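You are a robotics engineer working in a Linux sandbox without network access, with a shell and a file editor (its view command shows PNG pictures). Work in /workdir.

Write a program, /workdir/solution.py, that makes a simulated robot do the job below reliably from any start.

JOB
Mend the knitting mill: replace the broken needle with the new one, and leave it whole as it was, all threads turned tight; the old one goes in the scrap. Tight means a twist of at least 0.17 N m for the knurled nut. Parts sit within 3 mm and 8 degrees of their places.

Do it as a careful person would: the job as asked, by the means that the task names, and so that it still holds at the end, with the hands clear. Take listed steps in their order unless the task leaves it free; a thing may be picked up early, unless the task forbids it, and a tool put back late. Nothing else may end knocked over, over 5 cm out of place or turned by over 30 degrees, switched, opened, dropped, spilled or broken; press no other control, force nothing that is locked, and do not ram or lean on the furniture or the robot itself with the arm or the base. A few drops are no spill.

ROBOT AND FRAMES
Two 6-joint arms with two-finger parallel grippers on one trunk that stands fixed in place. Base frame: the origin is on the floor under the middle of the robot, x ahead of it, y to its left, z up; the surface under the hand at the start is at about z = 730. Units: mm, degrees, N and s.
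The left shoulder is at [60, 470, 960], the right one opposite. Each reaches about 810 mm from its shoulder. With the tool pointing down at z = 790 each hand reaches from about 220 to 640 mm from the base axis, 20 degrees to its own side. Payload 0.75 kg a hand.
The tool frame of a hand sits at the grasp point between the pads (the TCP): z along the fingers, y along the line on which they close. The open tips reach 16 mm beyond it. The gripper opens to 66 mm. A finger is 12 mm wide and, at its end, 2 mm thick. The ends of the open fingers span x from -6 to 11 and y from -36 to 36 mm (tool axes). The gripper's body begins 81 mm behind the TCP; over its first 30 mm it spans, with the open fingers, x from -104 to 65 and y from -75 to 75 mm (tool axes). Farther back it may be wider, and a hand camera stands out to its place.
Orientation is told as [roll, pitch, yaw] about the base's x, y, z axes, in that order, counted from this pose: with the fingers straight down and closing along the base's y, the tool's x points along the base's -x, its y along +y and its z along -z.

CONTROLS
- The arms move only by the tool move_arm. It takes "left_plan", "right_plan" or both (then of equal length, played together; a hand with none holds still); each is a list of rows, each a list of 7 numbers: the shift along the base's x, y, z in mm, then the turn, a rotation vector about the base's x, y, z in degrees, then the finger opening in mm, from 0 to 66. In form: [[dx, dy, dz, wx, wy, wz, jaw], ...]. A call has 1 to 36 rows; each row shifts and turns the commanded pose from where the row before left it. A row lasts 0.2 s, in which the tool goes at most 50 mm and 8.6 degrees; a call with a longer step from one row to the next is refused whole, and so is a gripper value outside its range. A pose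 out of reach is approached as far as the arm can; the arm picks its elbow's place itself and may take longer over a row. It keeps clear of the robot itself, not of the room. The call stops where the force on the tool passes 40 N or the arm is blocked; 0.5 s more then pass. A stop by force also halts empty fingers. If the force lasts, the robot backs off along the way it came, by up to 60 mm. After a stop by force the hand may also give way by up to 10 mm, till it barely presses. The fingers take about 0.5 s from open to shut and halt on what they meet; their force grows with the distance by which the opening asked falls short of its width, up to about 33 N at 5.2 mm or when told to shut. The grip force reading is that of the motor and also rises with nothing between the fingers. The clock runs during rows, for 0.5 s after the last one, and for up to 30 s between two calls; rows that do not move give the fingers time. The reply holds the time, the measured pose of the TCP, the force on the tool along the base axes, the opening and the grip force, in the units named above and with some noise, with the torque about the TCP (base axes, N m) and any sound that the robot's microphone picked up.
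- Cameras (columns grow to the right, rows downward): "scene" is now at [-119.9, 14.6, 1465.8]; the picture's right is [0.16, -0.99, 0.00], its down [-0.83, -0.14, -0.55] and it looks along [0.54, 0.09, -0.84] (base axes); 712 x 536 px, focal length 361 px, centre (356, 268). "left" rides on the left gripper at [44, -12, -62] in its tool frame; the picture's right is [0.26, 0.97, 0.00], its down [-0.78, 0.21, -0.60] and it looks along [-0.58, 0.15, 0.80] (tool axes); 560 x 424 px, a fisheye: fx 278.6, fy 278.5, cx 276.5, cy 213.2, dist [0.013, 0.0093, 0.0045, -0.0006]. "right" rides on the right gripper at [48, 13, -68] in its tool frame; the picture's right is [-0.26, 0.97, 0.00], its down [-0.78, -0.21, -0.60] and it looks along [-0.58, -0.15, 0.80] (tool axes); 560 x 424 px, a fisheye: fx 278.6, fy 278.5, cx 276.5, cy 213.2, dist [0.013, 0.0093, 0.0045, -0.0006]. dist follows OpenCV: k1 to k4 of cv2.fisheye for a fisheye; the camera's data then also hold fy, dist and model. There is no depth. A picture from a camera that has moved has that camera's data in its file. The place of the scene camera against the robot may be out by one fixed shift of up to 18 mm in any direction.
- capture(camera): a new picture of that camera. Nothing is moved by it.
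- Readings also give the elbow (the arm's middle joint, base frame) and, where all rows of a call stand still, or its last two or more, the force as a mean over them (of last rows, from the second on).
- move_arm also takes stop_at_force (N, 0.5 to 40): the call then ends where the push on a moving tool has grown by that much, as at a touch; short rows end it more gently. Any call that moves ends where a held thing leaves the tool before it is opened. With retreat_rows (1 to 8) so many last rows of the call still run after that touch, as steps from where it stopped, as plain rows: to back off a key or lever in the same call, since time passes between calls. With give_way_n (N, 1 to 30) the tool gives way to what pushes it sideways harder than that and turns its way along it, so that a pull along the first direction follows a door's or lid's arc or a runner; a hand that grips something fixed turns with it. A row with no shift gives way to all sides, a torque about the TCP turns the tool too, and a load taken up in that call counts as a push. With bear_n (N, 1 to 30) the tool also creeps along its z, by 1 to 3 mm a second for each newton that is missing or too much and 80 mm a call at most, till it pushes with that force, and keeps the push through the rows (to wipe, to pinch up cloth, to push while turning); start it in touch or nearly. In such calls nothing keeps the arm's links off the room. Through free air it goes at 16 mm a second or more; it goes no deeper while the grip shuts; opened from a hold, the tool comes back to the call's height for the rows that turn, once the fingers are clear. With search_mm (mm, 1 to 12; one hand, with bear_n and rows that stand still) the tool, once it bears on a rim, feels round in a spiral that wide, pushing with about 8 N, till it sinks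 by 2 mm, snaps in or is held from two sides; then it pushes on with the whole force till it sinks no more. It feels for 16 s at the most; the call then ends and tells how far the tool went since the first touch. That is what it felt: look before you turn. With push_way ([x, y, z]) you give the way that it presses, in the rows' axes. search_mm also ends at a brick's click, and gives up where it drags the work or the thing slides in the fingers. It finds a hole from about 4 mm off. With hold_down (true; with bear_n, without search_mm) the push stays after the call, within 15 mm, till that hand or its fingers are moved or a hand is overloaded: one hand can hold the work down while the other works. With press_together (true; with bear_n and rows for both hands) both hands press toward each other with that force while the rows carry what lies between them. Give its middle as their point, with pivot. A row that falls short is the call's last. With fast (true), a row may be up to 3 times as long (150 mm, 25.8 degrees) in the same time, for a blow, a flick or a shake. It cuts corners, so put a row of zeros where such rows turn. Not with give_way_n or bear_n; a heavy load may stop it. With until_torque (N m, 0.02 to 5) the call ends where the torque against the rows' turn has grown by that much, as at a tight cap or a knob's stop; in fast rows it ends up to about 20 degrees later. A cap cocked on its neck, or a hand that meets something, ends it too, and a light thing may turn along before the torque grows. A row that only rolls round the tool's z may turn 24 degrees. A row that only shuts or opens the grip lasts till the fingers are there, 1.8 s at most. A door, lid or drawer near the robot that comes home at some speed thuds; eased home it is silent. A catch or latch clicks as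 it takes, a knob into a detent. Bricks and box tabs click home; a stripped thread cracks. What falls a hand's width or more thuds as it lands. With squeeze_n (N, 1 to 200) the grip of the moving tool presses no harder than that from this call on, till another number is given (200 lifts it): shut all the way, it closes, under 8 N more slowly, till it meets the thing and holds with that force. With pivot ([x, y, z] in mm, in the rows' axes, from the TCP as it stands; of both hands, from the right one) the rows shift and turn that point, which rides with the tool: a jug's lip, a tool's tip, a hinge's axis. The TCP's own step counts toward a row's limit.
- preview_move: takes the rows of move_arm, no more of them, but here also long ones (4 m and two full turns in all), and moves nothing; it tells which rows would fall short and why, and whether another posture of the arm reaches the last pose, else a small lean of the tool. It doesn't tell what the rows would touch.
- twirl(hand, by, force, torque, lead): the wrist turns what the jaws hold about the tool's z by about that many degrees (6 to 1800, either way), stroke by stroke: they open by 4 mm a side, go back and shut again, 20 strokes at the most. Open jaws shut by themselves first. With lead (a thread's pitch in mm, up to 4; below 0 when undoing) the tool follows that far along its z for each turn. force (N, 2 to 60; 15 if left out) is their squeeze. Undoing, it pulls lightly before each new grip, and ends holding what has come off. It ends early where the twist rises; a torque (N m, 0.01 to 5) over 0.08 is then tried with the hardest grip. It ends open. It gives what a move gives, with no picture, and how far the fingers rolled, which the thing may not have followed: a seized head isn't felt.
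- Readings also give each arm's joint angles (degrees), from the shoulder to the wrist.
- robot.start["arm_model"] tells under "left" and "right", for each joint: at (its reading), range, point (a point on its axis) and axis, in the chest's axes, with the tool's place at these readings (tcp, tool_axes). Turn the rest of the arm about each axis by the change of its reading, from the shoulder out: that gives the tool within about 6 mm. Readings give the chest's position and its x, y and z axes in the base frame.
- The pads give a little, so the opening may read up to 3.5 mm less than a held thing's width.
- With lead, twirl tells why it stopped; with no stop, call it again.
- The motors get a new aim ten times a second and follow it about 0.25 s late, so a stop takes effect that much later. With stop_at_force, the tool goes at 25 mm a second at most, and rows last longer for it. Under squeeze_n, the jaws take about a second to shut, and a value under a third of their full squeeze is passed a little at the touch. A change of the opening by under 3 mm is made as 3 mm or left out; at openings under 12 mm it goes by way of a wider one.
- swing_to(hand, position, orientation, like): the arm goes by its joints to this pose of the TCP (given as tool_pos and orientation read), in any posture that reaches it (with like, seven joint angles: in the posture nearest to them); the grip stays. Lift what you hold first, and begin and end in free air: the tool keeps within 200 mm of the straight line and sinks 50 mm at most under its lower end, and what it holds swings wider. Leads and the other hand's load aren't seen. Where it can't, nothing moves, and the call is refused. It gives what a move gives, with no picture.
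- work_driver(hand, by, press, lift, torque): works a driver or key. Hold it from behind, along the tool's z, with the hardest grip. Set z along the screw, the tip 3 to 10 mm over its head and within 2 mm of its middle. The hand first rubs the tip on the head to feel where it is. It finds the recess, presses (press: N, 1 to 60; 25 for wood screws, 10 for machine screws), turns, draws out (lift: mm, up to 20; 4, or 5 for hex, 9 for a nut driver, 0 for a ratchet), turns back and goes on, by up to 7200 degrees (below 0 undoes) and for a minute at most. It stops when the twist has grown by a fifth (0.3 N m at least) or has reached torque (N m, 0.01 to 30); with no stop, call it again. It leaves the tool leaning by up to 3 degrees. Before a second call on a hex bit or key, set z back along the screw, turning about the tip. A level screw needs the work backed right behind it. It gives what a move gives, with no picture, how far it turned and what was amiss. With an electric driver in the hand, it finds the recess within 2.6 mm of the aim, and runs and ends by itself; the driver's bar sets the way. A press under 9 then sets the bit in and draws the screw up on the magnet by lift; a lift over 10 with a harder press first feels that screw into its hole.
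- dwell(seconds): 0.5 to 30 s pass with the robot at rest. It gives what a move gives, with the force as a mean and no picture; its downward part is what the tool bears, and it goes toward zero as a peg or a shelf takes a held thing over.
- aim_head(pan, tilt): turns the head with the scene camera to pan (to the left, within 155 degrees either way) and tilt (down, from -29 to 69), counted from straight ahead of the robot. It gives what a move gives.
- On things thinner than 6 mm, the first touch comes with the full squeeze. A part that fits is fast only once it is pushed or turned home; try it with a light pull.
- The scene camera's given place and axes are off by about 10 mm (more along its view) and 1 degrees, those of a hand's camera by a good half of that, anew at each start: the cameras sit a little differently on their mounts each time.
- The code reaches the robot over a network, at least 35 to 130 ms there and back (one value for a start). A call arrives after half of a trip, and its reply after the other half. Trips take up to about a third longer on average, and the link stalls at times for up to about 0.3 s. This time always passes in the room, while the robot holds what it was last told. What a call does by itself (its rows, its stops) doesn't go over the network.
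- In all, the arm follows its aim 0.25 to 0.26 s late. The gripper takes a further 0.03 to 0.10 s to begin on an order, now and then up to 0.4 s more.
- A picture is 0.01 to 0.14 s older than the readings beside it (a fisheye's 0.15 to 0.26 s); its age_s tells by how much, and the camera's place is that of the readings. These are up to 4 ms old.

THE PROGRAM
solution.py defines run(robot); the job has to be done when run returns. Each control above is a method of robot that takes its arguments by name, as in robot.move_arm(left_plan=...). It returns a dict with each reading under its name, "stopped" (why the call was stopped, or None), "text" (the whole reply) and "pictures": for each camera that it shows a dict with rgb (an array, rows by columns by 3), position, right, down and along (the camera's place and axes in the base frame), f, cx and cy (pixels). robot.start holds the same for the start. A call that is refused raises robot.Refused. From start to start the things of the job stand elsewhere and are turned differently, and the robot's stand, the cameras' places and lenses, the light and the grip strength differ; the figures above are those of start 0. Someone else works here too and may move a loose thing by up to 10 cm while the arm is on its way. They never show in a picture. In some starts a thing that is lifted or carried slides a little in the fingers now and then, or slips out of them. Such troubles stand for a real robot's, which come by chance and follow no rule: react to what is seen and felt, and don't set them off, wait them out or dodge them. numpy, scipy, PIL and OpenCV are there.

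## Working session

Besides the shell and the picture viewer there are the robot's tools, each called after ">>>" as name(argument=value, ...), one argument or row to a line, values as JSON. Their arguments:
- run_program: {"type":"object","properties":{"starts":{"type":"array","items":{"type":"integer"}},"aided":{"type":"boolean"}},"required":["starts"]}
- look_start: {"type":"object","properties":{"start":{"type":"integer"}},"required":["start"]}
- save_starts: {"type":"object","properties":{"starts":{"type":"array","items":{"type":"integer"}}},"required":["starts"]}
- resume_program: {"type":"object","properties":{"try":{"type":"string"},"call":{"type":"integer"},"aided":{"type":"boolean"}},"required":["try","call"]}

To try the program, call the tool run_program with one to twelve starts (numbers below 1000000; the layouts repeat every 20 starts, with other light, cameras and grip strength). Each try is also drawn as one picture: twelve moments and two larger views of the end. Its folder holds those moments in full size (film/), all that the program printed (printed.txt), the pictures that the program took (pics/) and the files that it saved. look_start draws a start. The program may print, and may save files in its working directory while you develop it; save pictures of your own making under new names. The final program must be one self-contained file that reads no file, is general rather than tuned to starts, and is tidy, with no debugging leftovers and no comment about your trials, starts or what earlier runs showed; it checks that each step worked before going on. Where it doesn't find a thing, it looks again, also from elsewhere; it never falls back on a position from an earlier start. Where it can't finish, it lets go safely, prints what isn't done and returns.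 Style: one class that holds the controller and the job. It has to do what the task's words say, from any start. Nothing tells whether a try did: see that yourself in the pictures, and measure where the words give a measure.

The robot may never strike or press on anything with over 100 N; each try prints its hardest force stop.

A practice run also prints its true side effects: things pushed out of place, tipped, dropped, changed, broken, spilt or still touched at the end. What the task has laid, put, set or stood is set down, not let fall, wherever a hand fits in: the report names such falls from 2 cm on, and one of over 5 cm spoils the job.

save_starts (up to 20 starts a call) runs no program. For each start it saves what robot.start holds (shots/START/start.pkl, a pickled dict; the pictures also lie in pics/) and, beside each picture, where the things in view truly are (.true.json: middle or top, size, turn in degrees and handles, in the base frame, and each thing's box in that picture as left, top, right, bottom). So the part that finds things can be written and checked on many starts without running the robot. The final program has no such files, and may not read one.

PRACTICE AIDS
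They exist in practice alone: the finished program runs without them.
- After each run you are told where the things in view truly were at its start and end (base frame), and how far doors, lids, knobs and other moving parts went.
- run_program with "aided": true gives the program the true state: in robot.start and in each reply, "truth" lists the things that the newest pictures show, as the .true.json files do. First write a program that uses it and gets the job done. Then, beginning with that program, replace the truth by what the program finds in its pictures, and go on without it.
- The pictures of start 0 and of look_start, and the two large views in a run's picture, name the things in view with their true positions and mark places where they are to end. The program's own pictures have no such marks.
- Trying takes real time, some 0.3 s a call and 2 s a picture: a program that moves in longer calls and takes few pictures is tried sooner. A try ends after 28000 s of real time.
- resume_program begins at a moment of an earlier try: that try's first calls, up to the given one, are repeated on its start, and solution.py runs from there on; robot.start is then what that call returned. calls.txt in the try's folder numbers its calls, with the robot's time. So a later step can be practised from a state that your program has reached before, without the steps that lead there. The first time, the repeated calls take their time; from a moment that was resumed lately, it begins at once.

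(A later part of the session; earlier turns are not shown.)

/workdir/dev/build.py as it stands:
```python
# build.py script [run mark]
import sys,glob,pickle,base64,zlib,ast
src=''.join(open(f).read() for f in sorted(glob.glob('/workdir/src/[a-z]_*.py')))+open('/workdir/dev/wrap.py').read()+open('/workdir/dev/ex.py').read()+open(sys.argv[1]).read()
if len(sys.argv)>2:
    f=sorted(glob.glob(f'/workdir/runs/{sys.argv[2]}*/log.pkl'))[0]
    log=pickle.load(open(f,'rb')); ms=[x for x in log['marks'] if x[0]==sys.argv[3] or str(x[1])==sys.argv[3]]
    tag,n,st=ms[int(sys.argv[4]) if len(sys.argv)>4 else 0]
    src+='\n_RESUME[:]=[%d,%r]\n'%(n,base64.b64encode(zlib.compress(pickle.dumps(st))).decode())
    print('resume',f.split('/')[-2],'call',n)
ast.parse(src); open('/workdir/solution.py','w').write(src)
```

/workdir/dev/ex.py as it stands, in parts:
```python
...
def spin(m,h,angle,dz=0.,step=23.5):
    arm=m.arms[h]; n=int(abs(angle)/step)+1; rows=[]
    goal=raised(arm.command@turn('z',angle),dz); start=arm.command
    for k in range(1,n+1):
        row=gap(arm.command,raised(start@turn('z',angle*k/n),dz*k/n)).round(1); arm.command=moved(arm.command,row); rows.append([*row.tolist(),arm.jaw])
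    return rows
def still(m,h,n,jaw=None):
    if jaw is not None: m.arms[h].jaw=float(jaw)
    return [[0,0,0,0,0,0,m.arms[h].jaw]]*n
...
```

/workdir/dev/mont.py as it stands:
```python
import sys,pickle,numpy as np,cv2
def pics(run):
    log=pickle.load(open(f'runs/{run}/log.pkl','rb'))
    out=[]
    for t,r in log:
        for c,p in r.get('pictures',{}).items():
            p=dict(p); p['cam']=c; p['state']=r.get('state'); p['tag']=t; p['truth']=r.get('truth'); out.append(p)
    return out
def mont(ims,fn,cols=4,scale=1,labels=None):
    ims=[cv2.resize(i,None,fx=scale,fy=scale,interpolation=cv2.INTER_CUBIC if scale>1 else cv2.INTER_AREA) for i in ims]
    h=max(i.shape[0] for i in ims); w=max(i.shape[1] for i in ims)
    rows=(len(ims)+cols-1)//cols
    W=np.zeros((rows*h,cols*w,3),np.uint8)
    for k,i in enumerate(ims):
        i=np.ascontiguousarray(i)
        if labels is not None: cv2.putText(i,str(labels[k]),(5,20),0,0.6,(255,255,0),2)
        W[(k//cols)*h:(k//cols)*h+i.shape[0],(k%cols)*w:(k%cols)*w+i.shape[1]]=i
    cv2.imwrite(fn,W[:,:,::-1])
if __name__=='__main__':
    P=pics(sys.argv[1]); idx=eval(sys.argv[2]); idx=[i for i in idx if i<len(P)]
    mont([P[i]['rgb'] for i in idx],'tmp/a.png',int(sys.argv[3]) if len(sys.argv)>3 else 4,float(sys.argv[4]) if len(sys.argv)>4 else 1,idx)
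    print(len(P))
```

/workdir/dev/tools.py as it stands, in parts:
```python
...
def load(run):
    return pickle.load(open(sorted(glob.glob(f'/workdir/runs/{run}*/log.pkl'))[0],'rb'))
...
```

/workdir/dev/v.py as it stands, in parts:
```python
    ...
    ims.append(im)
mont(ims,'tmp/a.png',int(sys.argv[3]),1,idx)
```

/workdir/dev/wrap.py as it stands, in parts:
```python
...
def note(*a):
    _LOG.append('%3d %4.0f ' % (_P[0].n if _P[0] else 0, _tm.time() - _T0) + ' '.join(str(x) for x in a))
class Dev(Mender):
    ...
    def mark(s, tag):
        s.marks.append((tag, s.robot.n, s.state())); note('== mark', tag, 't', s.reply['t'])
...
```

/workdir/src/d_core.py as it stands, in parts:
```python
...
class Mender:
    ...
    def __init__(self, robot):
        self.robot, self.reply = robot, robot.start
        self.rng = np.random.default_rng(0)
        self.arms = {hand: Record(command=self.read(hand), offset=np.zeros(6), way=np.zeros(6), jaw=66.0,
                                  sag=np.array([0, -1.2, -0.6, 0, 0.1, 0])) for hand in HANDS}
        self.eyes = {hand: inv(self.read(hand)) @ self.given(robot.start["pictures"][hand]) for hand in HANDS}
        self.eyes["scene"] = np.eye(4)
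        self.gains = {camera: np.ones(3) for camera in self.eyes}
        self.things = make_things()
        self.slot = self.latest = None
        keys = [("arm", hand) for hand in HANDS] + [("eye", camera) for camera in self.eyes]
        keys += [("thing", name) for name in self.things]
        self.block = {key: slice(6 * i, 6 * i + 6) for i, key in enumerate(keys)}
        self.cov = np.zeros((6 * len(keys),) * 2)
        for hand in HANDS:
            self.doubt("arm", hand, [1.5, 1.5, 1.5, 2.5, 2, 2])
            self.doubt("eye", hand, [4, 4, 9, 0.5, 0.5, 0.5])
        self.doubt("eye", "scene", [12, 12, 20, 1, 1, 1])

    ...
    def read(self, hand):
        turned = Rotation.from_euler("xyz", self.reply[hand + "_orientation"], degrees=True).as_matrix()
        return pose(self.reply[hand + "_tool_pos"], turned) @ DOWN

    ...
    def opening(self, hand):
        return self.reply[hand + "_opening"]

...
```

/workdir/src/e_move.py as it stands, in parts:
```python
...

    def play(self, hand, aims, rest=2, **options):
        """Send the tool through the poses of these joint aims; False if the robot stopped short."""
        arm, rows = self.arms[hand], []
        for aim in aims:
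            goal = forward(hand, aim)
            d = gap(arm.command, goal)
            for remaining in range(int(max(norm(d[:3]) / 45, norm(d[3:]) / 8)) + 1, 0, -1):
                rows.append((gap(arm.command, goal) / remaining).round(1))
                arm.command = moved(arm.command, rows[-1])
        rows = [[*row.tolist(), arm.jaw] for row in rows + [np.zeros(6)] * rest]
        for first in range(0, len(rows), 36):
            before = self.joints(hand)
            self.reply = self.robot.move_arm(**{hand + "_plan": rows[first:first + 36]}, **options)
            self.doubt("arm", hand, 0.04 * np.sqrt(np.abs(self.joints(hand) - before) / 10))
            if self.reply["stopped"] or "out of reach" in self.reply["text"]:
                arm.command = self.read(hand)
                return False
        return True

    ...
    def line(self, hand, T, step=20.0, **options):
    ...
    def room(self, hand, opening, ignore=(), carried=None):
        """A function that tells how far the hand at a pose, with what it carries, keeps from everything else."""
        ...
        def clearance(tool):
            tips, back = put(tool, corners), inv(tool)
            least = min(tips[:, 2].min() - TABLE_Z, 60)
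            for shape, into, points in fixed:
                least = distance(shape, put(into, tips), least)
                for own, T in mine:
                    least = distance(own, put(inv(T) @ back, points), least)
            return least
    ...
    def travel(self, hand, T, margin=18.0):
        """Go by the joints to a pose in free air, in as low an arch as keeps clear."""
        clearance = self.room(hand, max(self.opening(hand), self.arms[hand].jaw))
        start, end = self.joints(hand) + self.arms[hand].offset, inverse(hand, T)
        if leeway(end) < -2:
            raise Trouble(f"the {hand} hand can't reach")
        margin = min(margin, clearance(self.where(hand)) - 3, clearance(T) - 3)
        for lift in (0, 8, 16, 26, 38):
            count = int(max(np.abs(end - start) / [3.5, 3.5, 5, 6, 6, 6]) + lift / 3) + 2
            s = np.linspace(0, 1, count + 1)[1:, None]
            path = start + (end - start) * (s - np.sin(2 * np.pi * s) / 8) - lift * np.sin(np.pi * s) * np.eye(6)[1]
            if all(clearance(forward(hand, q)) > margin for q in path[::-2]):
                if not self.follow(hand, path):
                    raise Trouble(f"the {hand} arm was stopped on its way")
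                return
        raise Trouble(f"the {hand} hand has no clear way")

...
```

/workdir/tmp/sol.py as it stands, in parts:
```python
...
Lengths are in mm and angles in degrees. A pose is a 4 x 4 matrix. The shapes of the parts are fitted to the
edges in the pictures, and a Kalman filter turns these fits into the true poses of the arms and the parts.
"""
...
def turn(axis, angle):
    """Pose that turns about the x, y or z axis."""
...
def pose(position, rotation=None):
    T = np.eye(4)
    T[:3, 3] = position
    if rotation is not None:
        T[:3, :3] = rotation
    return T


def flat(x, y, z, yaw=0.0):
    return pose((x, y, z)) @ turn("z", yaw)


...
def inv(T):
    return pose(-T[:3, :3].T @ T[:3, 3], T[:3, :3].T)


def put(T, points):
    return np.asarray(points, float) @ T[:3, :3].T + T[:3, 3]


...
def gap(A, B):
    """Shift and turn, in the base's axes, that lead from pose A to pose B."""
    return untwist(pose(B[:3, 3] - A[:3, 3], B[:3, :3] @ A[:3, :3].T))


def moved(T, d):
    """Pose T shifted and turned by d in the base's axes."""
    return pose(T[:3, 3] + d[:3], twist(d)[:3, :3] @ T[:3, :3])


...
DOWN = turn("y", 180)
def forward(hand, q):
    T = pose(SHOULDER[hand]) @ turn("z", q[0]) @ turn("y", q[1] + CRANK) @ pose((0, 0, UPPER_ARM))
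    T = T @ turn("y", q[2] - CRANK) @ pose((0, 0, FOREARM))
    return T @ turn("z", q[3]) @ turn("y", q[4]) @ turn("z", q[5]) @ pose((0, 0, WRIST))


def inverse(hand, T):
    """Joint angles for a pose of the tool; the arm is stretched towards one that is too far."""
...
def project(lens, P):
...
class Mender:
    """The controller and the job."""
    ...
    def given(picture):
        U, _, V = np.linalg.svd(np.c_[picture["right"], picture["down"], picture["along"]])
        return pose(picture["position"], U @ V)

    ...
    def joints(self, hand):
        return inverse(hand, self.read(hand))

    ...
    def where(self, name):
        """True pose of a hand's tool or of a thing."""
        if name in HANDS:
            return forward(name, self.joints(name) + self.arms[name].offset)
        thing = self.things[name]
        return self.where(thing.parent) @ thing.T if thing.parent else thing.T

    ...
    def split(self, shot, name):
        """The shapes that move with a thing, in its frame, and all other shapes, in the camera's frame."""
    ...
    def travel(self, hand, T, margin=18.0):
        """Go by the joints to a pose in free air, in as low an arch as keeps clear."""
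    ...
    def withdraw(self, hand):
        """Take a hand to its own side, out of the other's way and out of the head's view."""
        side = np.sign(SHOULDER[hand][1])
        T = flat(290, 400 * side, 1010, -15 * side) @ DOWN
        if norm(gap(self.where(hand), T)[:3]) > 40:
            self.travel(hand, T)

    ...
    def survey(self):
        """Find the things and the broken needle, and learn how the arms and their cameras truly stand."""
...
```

```bash
cd /workdir && cat runs/018*/notes.txt | cut -c1-240
```

```text
 26   21 t63 q6 148 M [-0.27, -0.15, 0.07] left [  2.6  91.2 122.6  -0.6  -1.9 162.1] F [-3.6, 6.1, -3.2] o 32.6 0.1 e [-0.03 -1.02  0.96 -0.31 -2.8   0.88]
 28   25 t65 q6 148 M [-0.14, -0.13, 0.05] left [  3.4  92.  122.7  -0.5  -2.2 161.9] F [-2.3, 5.7, -0.1] o 21.5 33.0 e [-0.12 -1.1   1.12 -0.44 -3.09  0.66]
 29   29 t66 q6 148 M [-0.14, 0.01, -0.1] left [  3.4  92.  122.7  -0.5  -2.2 162. ] F [-0.7, 4.7, 0.0] o 21.5 33.1 e [-0.11 -1.09  1.11 -0.47 -3.07 -0.22]
 30   32 t67 q6 147 M [-0.03, 0.15, -0.12] left [  3.4  92.  122.7  -0.6  -2.2 163. ] F [-0.3, 2.6, 0.0] o 21.5 32.9 e [-0.1  -1.06  1.06 -0.5  -2.99 -0.2 ]
 31   35 t68 q6 146 M [-0.22, 0.07, -0.1] left [  3.4  92.1 122.7  -0.7  -2.3 164.1] F [-0.5, 3.7, 0.4] o 21.5 33.4 e [-0.06 -1.05  1.04 -0.63 -2.98 -0.  ]
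 32   39 t69 q6 145 M [-0.14, -0.16, -0.08] left [  3.5  92.2 122.7  -0.6  -2.3 165.2] F [-1.6, 4.7, 0.7] o 21.5 32.4 e [-0.09 -1.06  1.05 -0.59 -3.01  0.05]
 33   41     true knitting mill [319.0, 18.0, 780.0] -95.0 0 [730.0, 829.0]
 33   41     true knurled nut [323.0, 112.0, 830.0] -91.0 0 [820.0, 841.0]
 34   55 t72 q6 -146 M [-0.17, 0.0, -0.02] left [  0.9  89.2 125.5  -1.1  -1.9  94.8] F [-5.6, 5.7, -5.1] o 21.5 32.7 e [ 0.57 -0.13 -0.13 -1.01 -1.27  0.76]
 35   56     true knitting mill [321.0, 18.0, 780.0] -94.0 1 [729.0, 832.0]
 35   56     true knurled nut [324.0, 111.0, 834.0] -163.0 1 [823.0, 844.0]
 35   56 == mark stroke 0 t 72.4
 36   64 t77 q6 149 M [-0.26, -0.08, 0.09] left [  3.4  89.6 131.1  -1.7  -1.5 160.4] F [-8.9, 10.8, 0.7] o 0.0 24.1 e [ 0.16 -0.09  1.06 -0.66 -2.98  0.62]
```

```bash
cd /workdir && python - <<'E'
import pickle
st=pickle.load(open('shots/0/start.pkl','rb'))
am=st['arm_model']['left']
print([ (j['range']) for j in am['joints']] if 'joints' in am else am)
log=pickle.load(open('runs/018_start0/log.pkl','rb'))
print(log['calls'][0][3]['text'])
E
cat > dev/s3.py <<'E'
def script(m):
    for h,xy in (('left',(323,112)),('right',(400,-250))):
        m.travel(h,flat(*xy,900,-50 if h=='left' else 30)@DOWN); T=m.where(h)
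        q=m.joints(h)[5]; m.reply=m.robot.move_arm(**{h+'_plan':spin(m,h,-q)+still(m,h,2)})
        for a in [40]*4+[-40]*8+[40]*4:
            m.reply=m.robot.move_arm(**{h+'_plan':spin(m,h,a)+still(m,h,2)})
            note(h,m.joints(h).round(1),gap(T,m.where(h))[:3].round(1),(inverse(h,m.arms[h].command)-m.joints(h)).round(2),m.reply[h+'_contact_force'],m.reply[h+'_moment'])
        m.withdraw(h)
E
python dev/build.py dev/s3.py 010 survey
```

```text
{'at': [51.64, 15.67, 0.01, 71.79, 0.01, 93.29, 51.54], 'range': [[-175.0, 175.0], [-104.0, 70.0], [0.0, 0.0], [2.0, 178.0], [-175.0, 175.0], [-105.0, 126.0], [-175.0, 175.0]], 'point': [[60.0, 470.0, -48.1], [60.0, 470.0, 0.0], [60.0, 470.0, 0.0], [145.9, 361.5, 272.8], [269.9, 204.9, 281.7], [331.9, 126.5, 286.1], [331.0, 127.6, 181.4]], 'axis': [[0.0, 0.0, -1.0], [0.7841, 0.6207, 0.0], [0.0, 0.0, 0.0], [0.7841, 0.6207, 0.0], [-0.62, 0.7833, -0.0444], [0.7841, 0.6206, -0.0001], [0.0081, -0.0101, 0.9999]], 'slides': [False, False, False, False, False, False, False], 'tcp': [330.3, 128.5, 86.4], 'tool_axes': [[-1.0, 0.0009, 0.0073], [0.001, 0.9999, 0.0101], [-0.0073, 0.0101, -0.9999]]}
t: 63.3
left_tool_pos: [322.4, 108.4, 855.5]
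left_orientation: [2.5, -1.1, 160.8]
left_contact_force: [-3.6, 6.1, -3.2]
left_mean force: [-3.53, 5.65, -3.3]
left_moment: [-0.27, -0.15, 0.07]
left_opening: 32.6
left_finger_force: 0.1
left_joint angles: [52.8, 25.9, 0.0, 93.8, 3.1, 59.9, -148.0]
left_elbow: [171.9, 322.8, 1204.1]
right_tool_pos: [292.8, -404.6, 1016.1]
right_orientation: [-1.9, -2.5, 16.4]
right_contact_force: [10.5, 4.2, 5.4]
right_mean force: [10.32, 4.1, 5.09]
right_moment: [-0.06, 0.33, 0.02]
right_opening: 50.0
right_finger_force: 0.2
right_joint angles: [17.3, -23.2, 0.0, 121.5, -2.0, 79.3, 1.3]
right_elbow: [-1.0, -488.8, 1259.0]
left joints allow a turn about the tool's z of: [20.0, -320.0]
chest position: [0.0, -0.1, 960.0]
chest axes: [[1.0, 0.0, 0.0], [0.0, 1.0, 0.0], [0.0, 0.0, 1.0]]
head pan, tilt: [0.1, 53.9]
resume 010_start0 call 15
```

>>> resume_program(
  try="010_start0",
  call=15,
)

```text
start 0: the program ran to its end; ended at 109 s after 38 calls; force stops 0; side effects: none; picture: runs/019_start0/film.png
truly, at the start (base frame, mm): knitting mill middle [319.0, 18.0, 779.0], turned -95.0 degrees; needle middle [311.0, -35.0, 816.0], turned -95.0 degrees; needle middle [339.0, -30.0, 816.0], turned -65.0 degrees; needle middle [360.0, -12.0, 816.0], turned -35.0 degrees; needle middle [369.0, 14.0, 816.0], turned -5.0 degrees; needle middle [364.0, 42.0, 816.0], turned 25.0 degrees; needle middle [346.0, 63.0, 816.0], turned 55.0 degrees; needle middle [320.0, 72.0, 816.0], turned 85.0 degrees; needle middle [292.0, 67.0, 816.0], turned 115.0 degrees; needle middle [473.0, -269.0, 774.0], turned -82.0 degrees; needle middle [262.0, 23.0, 816.0], turned 175.0 degrees; needle middle [267.0, -5.0, 816.0], turned -155.0 degrees; needle middle [285.0, -26.0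, 816.0], turned -125.0 degrees; needle ring middle [315.0, 19.0, 828.0], turned -95.0 degrees; yarn guide middle [397.0, 12.0, 825.0], turned -95.0 degrees; knurled nut middle [323.0, 112.0, 830.0], turned -95.0 degrees
truly, at the end (base frame, mm): knitting mill middle [319.0, 18.0, 779.0], turned -95.0 degrees; needle middle [311.0, -35.0, 816.0], turned -95.0 degrees; needle middle [339.0, -30.0, 816.0], turned -65.0 degrees; needle middle [360.0, -12.0, 816.0], turned -35.0 degrees; needle middle [369.0, 14.0, 816.0], turned -5.0 degrees; needle middle [364.0, 42.0, 816.0], turned 25.0 degrees; needle middle [346.0, 63.0, 816.0], turned 55.0 degrees; needle middle [320.0, 72.0, 816.0], turned 85.0 degrees; needle middle [292.0, 67.0, 816.0], turned 115.0 degrees; needle middle [473.0, -269.0, 774.0], turned -82.0 degrees; needle middle [262.0, 23.0, 816.0], turned 175.0 degrees; needle middle [267.0, -5.0, 816.0], turned -155.0 degrees; needle middle [285.0, -26.0, 816.0], turned -125.0 degrees; needle ring middle [315.0, 19.0, 828.0], turned -95.0 degrees; yarn guide middle [397.0, 12.0, 825.0], turned -95.0 degrees; knurled nut middle [323.0, 112.0, 830.0], turned -95.0 degrees
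```

```bash
cd /workdir && cat runs/019*/notes.txt | cut -c1-240
```

```text
 18    7 left [-52.6  21.7  91.5  -5.   66.4  40. ] [ 0.7 -3.2 -0.2] [-0.55  0.45  0.18  1.4  -1.39 -0.71] [-8.8, 11.6, -1.9] [-0.3, -0.14, 0.09]
 19    8 left [-52.7  22.2  90.9  -4.6  67.3  80. ] [ 1.2 -2.2 -1.1] [-0.54 -0.03  0.76  1.08 -2.34 -0.8 ] [-8.6, 11.4, -1.1] [-0.18, -0.22, 0.04]
 20    9 left [-53.   22.4  90.5  -3.6  67.8 118.7] [ 1.8 -2.  -1.1] [-0.19 -0.29  1.18  0.03 -2.85  0.51] [-8.4, 13.5, -0.4] [-0.3, -0.09, 0.09]
 21   10 left [-53.4  22.4  90.5  -2.8  67.9 158.3] [ 1.2 -2.1 -0.9] [ 0.23 -0.28  1.18 -0.77 -2.96  0.92] [-6.8, 9.1, -0.6] [-0.09, -0.15, 0.03]
 22   11 left [-53.1  22.5  90.4  -3.7  67.9 119.5] [ 0.7 -2.9 -1.1] [-0.04 -0.36  1.29  0.11 -2.98 -0.26] [-8.2, 10.3, -0.7] [-0.18, -0.27, -0.05]
 23   12 left [-52.8  22.6  90.3  -4.6  67.9  80.1] [ 1.  -3.9 -1.2] [-0.35 -0.44  1.4   0.96 -2.85 -0.85] [-0.5, 0.6, 2.4] [0.28, 0.12, -0.09]
 24   13 left [-52.6  22.5  91.1  -4.7  66.4  40.7] [ 2.  -3.5 -4.9] [-0.56 -0.4   0.58  1.15 -1.46 -1.42] [4.8, -6.5, 2.5] [0.31, 0.16, -0.1]
 25   14 left [-52.6  22.5  91.6  -4.7  65.7   0.4] [ 1.9 -3.3 -7.4] [-0.54 -0.38  0.03  1.1  -0.66 -1.13] [6.9, -7.9, 1.2] [0.27, 0.21, -0.03]
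 26   15 left [-52.9  22.5  92.5  -3.9  64.7 -40.1] [  1.3  -2.  -11.3] [-0.27 -0.37 -0.81  0.34  0.3  -0.61] [0.3, -2.2, -4.4] [-0.23, -0.3, -0.05]
 27   16 left [-53.3  22.5  92.4  -2.9  64.8 -81. ] [  1.6  -1.6 -10.9] [ 0.07 -0.36 -0.74 -0.63  0.12  0.34] [0.5, -0.5, -3.8] [-0.34, -0.13, 0.01]
 28   17 left [ -53.5   22.5   92.2   -2.3   65.5 -121.4] [ 1.1 -0.8 -9.4] [ 0.33 -0.31 -0.54 -1.25 -0.52  0.76] [-3.0, 6.5, -5.6] [-0.32, -0.15, 0.03]
 29   18 left [ -53.6   22.5   91.2   -2.3   66.8 -161.7] [ 1.2 -1.8 -5.2] [ 0.41 -0.38  0.45 -1.27 -1.83  1.04] [-6.6, 8.1, -2.3] [-0.32, -0.16, 0.03]
 30   19 left [ -53.6   22.5   91.5   -2.2   65.9 -122.1] [ 2.3 -3.7 -5.9] [ 0.45 -0.34  0.24 -1.35 -0.9   1.45] [4.9, -7.7, 1.3] [0.23, 0.25, 0.09]
 31   19 left [-53.5  22.5  92.3  -2.7  64.9 -81.6] [  0.7  -2.8 -10.4] [ 0.35 -0.38 -0.62 -0.86  0.06  0.91] [5.6, -8.0, -2.1] [0.05, -0.01, 0.02]
 32   20 left [-53.1  22.5  92.7  -3.9  64.5 -40.7] [ -0.1  -2.7 -12.2] [-0.07 -0.37 -1.01  0.34  0.53 -0.03] [4.8, -7.4, -1.6] [0.09, -0.04, -0.01]
 33   21 left [-52.8  22.5  92.6  -4.6  65.   -0.1] [ -1.1  -1.6 -11.6] [-0.35 -0.36 -0.9   1.08 -0.06 -0.66] [-0.4, -0.7, -3.9] [-0.04, -0.12, 0.01]
 37   27 right [ 34.1  15.1 101.9  -2.6  61.6  40.4] [ 2.4  1.5 -0.4] [ 0.16  0.76 -0.32 -0.25  0.3   0.28] [2.7, 0.3, 3.7] [-0.01, 0.13, -0.03]
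 38   28 right [ 34.6  15.1 102.   -3.7  62.1  81.5] [ 0.9  0.7 -0.4] [-0.35  0.77 -0.34  0.85 -0.15 -0.76] [-3.3, -3.4, 2.0] [-0.07, 0.23, 0.0]
 39   29 right [ 34.7  15.6 101.4  -4.2  63.3 121.7] [ 0.1 -0.1 -1.4] [-0.49  0.27  0.18  1.26 -1.21 -0.88] [-12.5, -9.4, -2.0] [0.28, -0.19, 0.03]
 40   30 right [ 34.7  15.9 100.8  -4.1  64.2 161.7] [ 0.  -0.4 -0.7] [-0.48 -0.02  0.75  1.26 -2.15 -0.88] [-7.2, -4.7, 1.3] [-0.11, 0.14, 0.03]
 41   31 right [ 34.7  15.9 100.8  -4.   63.5 122.4] [ 1.9  1.3 -1. ] [-0.48 -0.06  0.78  1.15 -1.47 -1.59] [2.7, 1.6, 2.4] [-0.12, 0.29, -0.1]
 42   32 right [ 34.8  15.9 101.3  -3.9  62.4  81.9] [ 2.1  2.2 -3.4] [-0.53 -0.04  0.24  1.09 -0.37 -1.17] [2.2, 2.3, 0.1] [-0.04, -0.1, -0.01]
 43   33 right [ 34.3  15.9 101.4  -2.8  62.1  40.9] [ 2.3  2.4 -4.3] [-0.06 -0.11  0.17 -0.02 -0.13 -0.25] [3.1, 2.1, -0.7] [0.2, -0.13, -0.07]
 44   34 right [ 33.9  15.9 101.5  -1.9  62.2  -0.2] [ 1.7  2.2 -4.3] [ 0.32 -0.09  0.13 -0.92 -0.24  0.82] [4.2, 2.6, 0.8] [0.09, 0.01, -0.05]
 45   35 right [ 33.7  15.9 101.4  -1.5  62.8 -40.5] [ 0.2  1.3 -4.3] [ 0.47 -0.15  0.22 -1.27 -0.87  1.02] [-0.9, 0.2, -1.0] [0.05, -0.09, -0.03]
 46   36 right [ 33.7  15.9 101.   -1.8  63.9 -80. ] [-0.5 -0.4 -2. ] [ 0.47 -0.1   0.63 -0.96 -2.02  0.44] [-10.6, -8.4, -1.8] [0.23, -0.18, -0.07]
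 47   37 right [  33.9   16.1  100.6   -2.3   64.7 -119.5] [-0.6 -0.7 -1.1] [ 0.27 -0.31  1.11 -0.45 -2.83 -0.11] [-12.3, -8.4, -1.9] [0.25, -0.24, -0.08]
 48   38 right [  34.2   16.2  100.5   -3.1   64.7 -159. ] [-0.1 -0.8 -1.4] [-0.07 -0.41  1.21  0.4  -2.87 -0.64] [-9.7, -6.1, -1.4] [0.09, -0.3, 0.01]
 49   39 right [  34.    16.3  100.4   -2.2   64.6 -120.5] [-0.4  0.9 -1.5] [ 0.14 -0.52  1.36 -0.53 -2.88  0.89] [-4.8, -2.6, 0.8] [-0.24, 0.19, 0.07]
 50   40 right [ 33.8  16.2 100.5  -1.6  63.9 -80.9] [ 1.2  2.1 -1.6] [ 0.38 -0.5   1.32 -1.12 -2.25  1.33] [3.4, 1.9, 2.8] [-0.17, 0.3, -0.01]
 51   41 right [ 33.7  16.2 100.4  -1.2  63.5 -41.2] [ 2.4  3.7 -1.5] [ 0.44 -0.48  1.33 -1.49 -1.75  1.61] [5.9, 4.9, 2.5] [-0.27, 0.23, 0.11]
 52   42 right [ 33.7  16.2 101.5  -1.7  62.1  -0.7] [ 2.1  1.8 -6.1] [ 0.39 -0.45  0.28 -0.92 -0.36  1.1 ] [6.6, 4.9, -0.3] [-0.14, 0.13, 0.04]
```

```bash
cd /workdir && python - <<'E'
import pickle
for s in range(0,20,3):
    st=pickle.load(open(f'shots/{s}/start.pkl','rb'))
    print(s,st['left_tool_pos'],st['left_orientation'],st['right_tool_pos'],st['right_orientation'])
E
cat > dev/s3.py <<'E'
def script(m):
    for h,xy,yaw in (('left',(323,112),-50),('right',(400,-250),30)):
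        m.reply=m.robot.swing_to(hand=h,position=[*xy,920],orientation=[0,0,yaw],like=m.reply[h+'_joint angles']); m.arms[h].command=flat(*xy,920,yaw)@DOWN
        note(m.reply['text'].split('\n')[:2],m.reply['t'],m.reply[h+'_tool_pos'],m.reply[h+'_orientation'])
        m.reply=m.robot.move_arm(**{h+'_plan':still(m,h,4)}); note(m.reply[h+'_tool_pos'],m.reply[h+'_orientation']); T=m.where(h)
        q=m.joints(h)[5]; m.reply=m.robot.move_arm(**{h+'_plan':spin(m,h,-q)+still(m,h,2)})
        for a in [80]*2+[-80]*4+[80]*2:
            m.reply=m.robot.move_arm(**{h+'_plan':spin(m,h,a)+still(m,h,2)})
            note(h,m.joints(h).round(1),gap(T,m.where(h))[:3].round(1),(inverse(h,m.arms[h].command)-m.joints(h)).round(2),m.reply[h+'_contact_force'],m.reply[h+'_moment'])
        m.withdraw(h)
E
python dev/build.py dev/s3.py 010 survey
```

```text
0 [330.2, 128.3, 1046.3] [0.6, 0.4, -0.1] [377.8, -178.8, 979.2] [-0.6, 0.6, 0.1]
3 [411.8, 229.8, 1004.1] [0.5, 0.6, -0.1] [338.1, -105.3, 1003.0] [-0.7, 0.5, 0.0]
6 [342.9, 88.0, 978.9] [0.6, 0.5, -0.1] [354.2, -223.0, 1041.0] [-0.5, 0.5, 0.0]
9 [390.4, 149.5, 978.4] [0.6, 0.6, -0.2] [332.6, -121.6, 978.8] [-0.7, 0.5, 0.0]
12 [356.0, 219.4, 1040.8] [0.4, 0.6, -0.1] [345.2, -75.6, 978.7] [-0.6, 0.4, -0.1]
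15 [341.4, 94.4, 1000.2] [0.6, 0.5, 0.0] [380.6, -242.9, 1026.0] [-0.5, 0.6, 0.1]
18 [375.5, 184.9, 1002.9] [0.6, 0.6, -0.1] [332.7, -120.6, 979.2] [-0.7, 0.5, -0.1]
resume 010_start0 call 15
```

>>> resume_program(
  try="010_start0",
  call=15,
)

```text
start 0: the program ran to its end; ended at 90 s after 24 calls; force stops 0; side effects: none; picture: runs/020_start0/film.png
truly, at the start (base frame, mm): knitting mill middle [319.0, 18.0, 779.0], turned -95.0 degrees; needle middle [311.0, -35.0, 816.0], turned -95.0 degrees; needle middle [339.0, -30.0, 816.0], turned -65.0 degrees; needle middle [360.0, -12.0, 816.0], turned -35.0 degrees; needle middle [369.0, 14.0, 816.0], turned -5.0 degrees; needle middle [364.0, 42.0, 816.0], turned 25.0 degrees; needle middle [346.0, 63.0, 816.0], turned 55.0 degrees; needle middle [320.0, 72.0, 816.0], turned 85.0 degrees; needle middle [292.0, 67.0, 816.0], turned 115.0 degrees; needle middle [473.0, -269.0, 774.0], turned -82.0 degrees; needle middle [262.0, 23.0, 816.0], turned 175.0 degrees; needle middle [267.0, -5.0, 816.0], turned -155.0 degrees; needle middle [285.0, -26.0, 816.0], turned -125.0 degrees; needle ring middle [315.0, 19.0, 828.0], turned -95.0 degrees; yarn guide middle [397.0, 12.0, 825.0], turned -95.0 degrees; knurled nut middle [323.0, 112.0, 830.0], turned -95.0 degrees
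truly, at the end (base frame, mm): knitting mill middle [319.0, 18.0, 779.0], turned -95.0 degrees; needle middle [311.0, -35.0, 816.0], turned -95.0 degrees; needle middle [339.0, -30.0, 816.0], turned -65.0 degrees; needle middle [360.0, -12.0, 816.0], turned -35.0 degrees; needle middle [369.0, 14.0, 816.0], turned -5.0 degrees; needle middle [364.0, 42.0, 816.0], turned 25.0 degrees; needle middle [346.0, 63.0, 816.0], turned 55.0 degrees; needle middle [320.0, 72.0, 816.0], turned 85.0 degrees; needle middle [292.0, 67.0, 816.0], turned 115.0 degrees; needle middle [473.0, -269.0, 774.0], turned -82.0 degrees; needle middle [262.0, 23.0, 816.0], turned 175.0 degrees; needle middle [267.0, -5.0, 816.0], turned -155.0 degrees; needle middle [285.0, -26.0, 816.0], turned -125.0 degrees; needle ring middle [315.0, 19.0, 828.0], turned -95.0 degrees; yarn guide middle [397.0, 12.0, 825.0], turned -95.0 degrees; knurled nut middle [323.0, 112.0, 830.0], turned -95.0 degrees
```

```bash
cd /workdir && cat runs/020*/notes.txt | cut -c1-240
```

```text
 16    4 ['t: 46.7', 'left_tool_pos: [320.4, 116.6, 915.0]'] 46.7 [320.4, 116.6, 915.0] [0.0, 1.0, -49.7]
 17    5 [321.4, 115.5, 915.6] [0.1, 0.9, -49.9]
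 19    7 left [-53.7  21.   89.3   0.1  70.7  79.5] [ 0.3 -1.  -0.6] [ 0.   -0.42 -0.37 -0.14 -0.16  0.45] [-3.7, 7.2, 0.0] [0.01, 0.11, 0.07]
 20    8 left [-53.7  21.   89.3  -0.2  70.5 160.1] [-0.1 -2.  -0.7] [-0.03 -0.43 -0.34  0.19 -0.02 -0.09] [-0.4, 0.3, 1.3] [0.0, 0.14, 0.02]
 21    9 left [-53.7  21.   89.2  -0.1  70.3  80.4] [ 0.5 -2.6 -0.6] [-0.01 -0.45 -0.28  0.11  0.14 -0.45] [0.0, 0.1, 1.8] [-0.04, 0.05, -0.01]
 22   10 left [-53.7  20.9  89.5   0.   70.2   0.3] [ 0.2 -2.  -1.3] [ 0.02 -0.39 -0.54 -0.    0.33 -0.28] [-1.1, 1.5, 1.7] [-0.04, -0.01, -0.01]
 23   11 left [-53.6  21.   89.4   0.   70.3 -79.7] [ 0.7 -1.5 -1.3] [-0.06 -0.44 -0.47 -0.03  0.2  -0.25] [-6.6, 8.2, -0.7] [-0.19, -0.16, -0.03]
 24   12 left [ -53.6   21.    89.4   -0.    70.3 -159.9] [ 0.4 -1.5 -1.6] [-0.06 -0.46 -0.48  0.04  0.18 -0.07] [-4.5, 6.4, -0.9] [-0.31, -0.15, 0.0]
 25   13 left [-53.6  21.   89.5   0.   70.2 -80.3] [ 0.7 -1.3 -1.5] [-0.08 -0.43 -0.53 -0.02  0.25  0.33] [-6.9, 9.8, -0.8] [-0.26, -0.07, 0.1]
 26   14 left [-53.7  21.   89.3  -0.   70.4  -0.1] [ 0.7 -2.  -0.8] [-0.03 -0.48 -0.31  0.    0.08  0.07] [-3.3, 4.2, 1.4] [-0.12, 0.02, -0.02]
 28   18 ['t: 69.5', 'left_tool_pos: [288.2, 391.5, 1003.5]'] 69.5 [395.9, -254.8, 915.5] [-0.3, 1.2, 30.1]
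 29   19 [396.5, -253.9, 915.1] [-0.2, 1.1, 30.1]
 31   21 right [ 32.8  13.9 100.1  -0.1  67.   79.9] [ 0.3  0.7 -0.4] [ 0.09 -0.3  -0.67  0.1  -0.13  0.35] [-9.6, -6.4, 0.3] [-0.08, 0.27, -0.01]
 32   23 right [ 32.8  14.  100.1  -0.1  67.  160.1] [ 0.3  0.8 -0.6] [ 0.08 -0.35 -0.65  0.1  -0.14  0.13] [-11.1, -8.8, -0.2] [-0.11, 0.21, 0.03]
 33   24 right [32.8 14.1 99.9 -0.1 67.1 80.8] [ 1.   1.4 -0.7] [ 0.07 -0.49 -0.46  0.09 -0.16 -0.57] [-12.8, -8.2, -1.8] [0.21, -0.26, 0.0]
 34   25 right [ 32.9  14.1 100.   -0.1  66.9   0.7] [ 0.8  1.7 -0.7] [ 0.01 -0.43 -0.54  0.1  -0.03 -0.53] [-6.6, -6.8, -0.5] [0.14, -0.08, -0.07]
 35   27 right [ 32.9  14.1 100.   -0.1  66.9 -79.4] [ 1.2  1.9 -0.7] [-0.   -0.47 -0.49  0.14  0.01 -0.36] [-2.9, -1.6, 1.7] [-0.11, 0.31, -0.05]
 36   28 right [  32.9   14.1   99.9   -0.1   66.9 -159.4] [ 1.4  2.2 -0.7] [-0.01 -0.49 -0.45  0.1   0.05 -0.44] [-1.4, -0.4, 1.4] [-0.1, 0.32, -0.09]
 37   29 right [ 32.8  14.1  99.9   0.1  66.7 -80.6] [ 1.5  2.5 -0.7] [ 0.08 -0.47 -0.47 -0.14  0.16  0.83] [-8.3, -3.4, -1.3] [0.07, -0.25, 0.07]
 38   30 right [32.8 14.2 99.9 -0.1 66.9 -0.3] [ 1.5  1.6 -0.9] [ 0.07 -0.53 -0.43  0.12 -0.04  0.52] [-0.2, -1.1, 1.3] [-0.16, 0.15, 0.07]
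```

```bash
cd /workdir && python - <<'E'
s=open('src/e_move.py').read()
s=s.replace('''    def play(self, hand, aims''','''    def anchor(self, hand):
        """Set the robot's commanded pose, which it never tells, to a known one. The hand has to be in free air."""
        arm = self.arms[hand]
        T = forward(hand, self.joints(hand) + arm.sag)
        place, angles = T[:3, 3].round(1), Rotation.from_matrix((T @ DOWN)[:3, :3]).as_euler("xyz", degrees=True).round(1)
        self.reply = self.robot.swing_to(hand=hand, position=place.tolist(), orientation=angles.tolist(),
                                         like=self.reply[hand + "_joint angles"])
        arm.command = pose(place, Rotation.from_euler("xyz", angles, degrees=True).as_matrix()) @ DOWN
        arm.adrift = False

    def play(self, hand, aims''')
s=s.replace("""                arm.command = self.read(hand)
                return False""","""                arm.command, arm.adrift = self.read(hand), True
                return False""")
s=s.replace("""        clearance = self.room(hand, max(self.opening(hand), self.arms[hand].jaw))
""","""        clearance = self.room(hand, max(self.opening(hand), self.arms[hand].jaw))
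        if self.arms[hand].adrift and clearance(self.where(hand)) > 15:
            self.anchor(hand)
""")
open('src/e_move.py','w').write(s)
s=open('src/d_core.py').read()
s=s.replace("""jaw=66.0,
                                  sag=np.array([0, -1.2, -0.6, 0, 0.1, 0]))""","""jaw=66.0,
                                  sag=np.array([0, -0.45, -0.45, 0, 0.1, 0]), adrift=True)""")
open('src/d_core.py','w').write(s)
E
cat > dev/s3.py <<'E'
def script(m):
    m.survey(); m.mark('survey')
    rng=np.random.default_rng(1)
    for h,p,yaw,lean in (('left',(330,250,800),-40,0),('left',(420,20,900),-5,30),('left',(320,110,890),-50,0),('right',(470,-200,860),10,10),('right',(300,-40,910),40,0),('right',(330,-300,800),40,20)):
        T=flat(*p,yaw)@turn('y',-lean)@DOWN
        m.travel(h,T)
        for k in range(24):
            s=rng.choice([1,2,4,10,20])
            m.line(h,moved(m.where(h),np.r_[rng.normal(0,s*.5,3),rng.normal(0,.25,3)]+0.1*gap(m.where(h),T)))
        m.withdraw(h)
E
python dev/build.py dev/s3.py
```

```text
(no output)
```

>>> run_program(
  starts=[0],
)

```text
start 0: the program ran to its end; ended at 278 s after 176 calls; force stops 0; side effects: none; picture: runs/021_start0/film.png
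truly, at the start (base frame, mm): knitting mill middle [319.0, 18.0, 779.0], turned -95.0 degrees; needle middle [311.0, -35.0, 816.0], turned -95.0 degrees; needle middle [339.0, -30.0, 816.0], turned -65.0 degrees; needle middle [360.0, -12.0, 816.0], turned -35.0 degrees; needle middle [369.0, 14.0, 816.0], turned -5.0 degrees; needle middle [364.0, 42.0, 816.0], turned 25.0 degrees; needle middle [346.0, 63.0, 816.0], turned 55.0 degrees; needle middle [320.0, 72.0, 816.0], turned 85.0 degrees; needle middle [292.0, 67.0, 816.0], turned 115.0 degrees; needle middle [473.0, -269.0, 774.0], turned -82.0 degrees; needle middle [262.0, 23.0, 816.0], turned 175.0 degrees; needle middle [267.0, -5.0, 816.0], turned -155.0 degrees; needle middle [285.0, -26.0, 816.0], turned -125.0 degrees; needle ring middle [315.0, 19.0, 828.0], turned -95.0 degrees; yarn guide middle [397.0, 12.0, 825.0], turned -95.0 degrees; knurled nut middle [323.0, 112.0, 830.0], turned -95.0 degrees
truly, at the end (base frame, mm): knitting mill middle [319.0, 18.0, 779.0], turned -95.0 degrees; needle middle [311.0, -35.0, 816.0], turned -95.0 degrees; needle middle [339.0, -30.0, 816.0], turned -65.0 degrees; needle middle [360.0, -12.0, 816.0], turned -35.0 degrees; needle middle [369.0, 14.0, 816.0], turned -5.0 degrees; needle middle [364.0, 42.0, 816.0], turned 25.0 degrees; needle middle [346.0, 63.0, 816.0], turned 55.0 degrees; needle middle [320.0, 72.0, 816.0], turned 85.0 degrees; needle middle [292.0, 67.0, 816.0], turned 115.0 degrees; needle middle [473.0, -269.0, 774.0], turned -82.0 degrees; needle middle [262.0, 23.0, 816.0], turned 175.0 degrees; needle middle [267.0, -5.0, 816.0], turned -155.0 degrees; needle middle [285.0, -26.0, 816.0], turned -125.0 degrees; needle ring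 middle [315.0, 19.0, 828.0], turned -95.0 degrees; yarn guide middle [397.0, 12.0, 825.0], turned -95.0 degrees; knurled nut middle [323.0, 112.0, 830.0], turned -95.0 degrees
```

```bash
cd /workdir && head -20 runs/021*/notes.txt | cut -c1-200; cat > tmp/t.py <<'E'
import sys; sys.path.insert(0,'/workdir/dev')
from tools import *
mv=load('021')['moves']
small=[x for x in mv if x['rows']<=3]
for g in range(6):
    X=small[24*g:24*g+24]
    e=np.array([x['cmd']-x['q'] for x in X]); dq=np.array([x['q']-x['q0'] for x in X])
    print(X[0]['hand'],X[0]['q'].round(0))
    for name,sel in (('+',dq>0.15),('-',dq<-0.15)):
        print(name,np.array([e[sel[:,j],j].mean() if sel[:,j].any() else np.nan for j in range(6)]),np.array([e[sel[:,j],j].std() if sel[:,j].any() else np.nan for j in range(6)]),sel.sum(0))
    err=np.array([gap(forward(x['hand'],x['want']),forward(x['hand'],x['q'])) for x in X]); print('rms',np.sqrt((err**2).mean(0)))
E
python tmp/t.py
```

```text
  0    0 pic 0 left left True 0.96 0.69 [-15.1  -0.8  15.    0.2  -0.2  -0.6]
  0    1 pic 1 right right True 0.85 0.64 [ 4.   9.3 -2.   0.4  0.5 -0.6]
  7   10 pic 2 scene spot mill True [319.   1. 730.   0.   0.  -4.]
  7   10 pic 2 scene spot tray True [512. 170. 730.  -0.  -0.  90.]
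  7   11 pic 2 scene spot stand False 
 10   14 pic 3 scene spot stand True [ 482. -285.  730.    0.    0.   95.]
 12   19 pic 4 left left True 0.76 0.72 [-0. -0. -0. -0. -0.  0.]
 12   19 pic 4 left mill True 0.75 0.63 [-17.1   6.    2.8  -3.3   3.2  -0. ]
 14   24 pic 5 left left True 0.95 0.94 [-0.1  0.   0.2 -0.   0.  -0. ]
 14   24 pic 5 left mill True 0.78 0.68 [-0.5 -0.1 -0.1  0.   0.2  0. ]
 17   31 pic 6 right right True 0.9 0.87 [-0.  0. -0.  0.  0. -0.]
 17   32 pic 6 right mill True 0.78 0.68 [ 6.6 -2.4  0.2 -0.3 -2.1  0.6]
 19   36 pic 7 right right True 0.81 0.67 [ 0.  0. -0. -0.  0.  0.]
 19   36 pic 7 right mill True 0.74 0.7 [ 0.3 -0.2  0.4 -0.  -0.  -0. ]
 20   39 == mark survey t 47.9
left [-38.  19. 120.  -4.  40.   2.]
+ [ 0.09 -0.06  0.11  0.04  0.17  0.14] [0.09 0.17 0.23 0.15 0.17 0.28] [ 7  8 14  9 10 10]
- [-0.04 -2.21 -0.63  0.05 -0.1  -0.07] [0.11 0.21 0.21 0.22 0.25 0.25] [ 7  7 10  8 11 10]
rms [1.03 0.88 0.94 0.15 0.16 0.15]
left [-58.  37.  71.  24.  57. -65.]
+ [ 0.   -0.29  0.15  0.34  0.03 -0.13] [0.1  0.1  0.28 0.18 0.19 0.18] [ 7  5 12 11 11  8]
- [-0.19 -2.81 -0.58  0.23 -0.26 -0.26] [0.04 0.22 0.27 0.15 0.19 0.27] [ 9  6 12  7 10 12]
rms [0.7  0.84 3.38 0.27 0.21 0.17]
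left [-53.  23.  92.  -5.  64.  -2.]
+ [ 0.13 -0.26 -0.11 -0.03  0.07  0.18] [0.14 0.2  0.35 0.16 0.26 0.19] [ 8  4 11  4  9 11]
- [-0.15 -2.5  -0.49 -0.04 -0.03 -0.06] [0.08 0.09 0.24 0.09 0.25 0.11] [5 4 8 5 9 5]
rms [0.87 0.85 1.06 0.16 0.21 0.17]
right [36. 29. 90. -8. 53. 29.]
+ [ 0.09 -0.23  0.04 -0.03  0.19  0.14] [0.1  0.14 0.2  0.17 0.2  0.26] [ 7 10 12  9 11  8]
- [-0.16 -2.5  -0.86 -0.12 -0.27 -0.29] [0.13 0.13 0.14 0.18 0.21 0.2 ] [11  8 10  6  9 11]
rms [0.68 0.79 1.02 0.21 0.19 0.18]
right [61. 31. 76. -2. 73. 21.]
+ [ 0.15 -0.25  0.05  0.13 -0.03  0.24] [0.14 0.2  0.26 0.14 0.14 0.31] [ 7  6 10  3  9  8]
- [-0.16 -2.43 -0.74 -0.08 -0.3  -0.24] [0.08 0.13 0.36 0.1  0.27 0.15] [ 5  9 10  5 13  6]
rms [0.84 0.83 1.18 0.22 0.13 0.17]
right [ 31.   8. 142.  13.   9. -23.]
+ [ 0.15  0.05  0.15  0.33 -0.01  0.23] [0.2  0.13 0.18 1.12 0.32 1.22] [11 12  6  8  9 13]
- [-0.12 -1.66 -0.67 -0.36 -0.25 -0.42] [0.13 0.15 0.17 1.12 0.18 1.28] [ 9 12 11 12 12  8]
rms [1.1  0.82 1.54 0.15 0.31 0.24]
```

```bash
cd /workdir && cat > tmp/t.py <<'E'
import sys; sys.path.insert(0,'/workdir/dev')
from tools import *
ims=[]
for s in (0,2,4,6,7,9,10,13,15,17,18,19):
    st=pickle.load(open(f'shots/{s}/start.pkl','rb')); p=st['pictures']['scene']; V=Mender.given(p)
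    X,Y=np.meshgrid(np.arange(850,50,-2.8),np.arange(700,-700,-2.8),indexing='ij')
    C=put(inv(V),np.stack([X,Y,730+0*X],-1)); im=cv2.remap(p['rgb'],np.float32(project(p,C)),None,cv2.INTER_LINEAR)
    im=(im*1.3).clip(0,255).astype(np.uint8)
    for x in range(200,801,100):
        for y in range(-600,601,100): cv2.circle(im,(int((700-y)/2.8),int((850-x)/2.8)),1+(y==0)+(x==300),(255,255,0),-1)
    ims.append(im)
mont(ims,'tmp/a.png',3,1,(0,2,4,6,7,9,10,13,15,17,18,19))
E
python tmp/t.py
```

```text
(no output)
```

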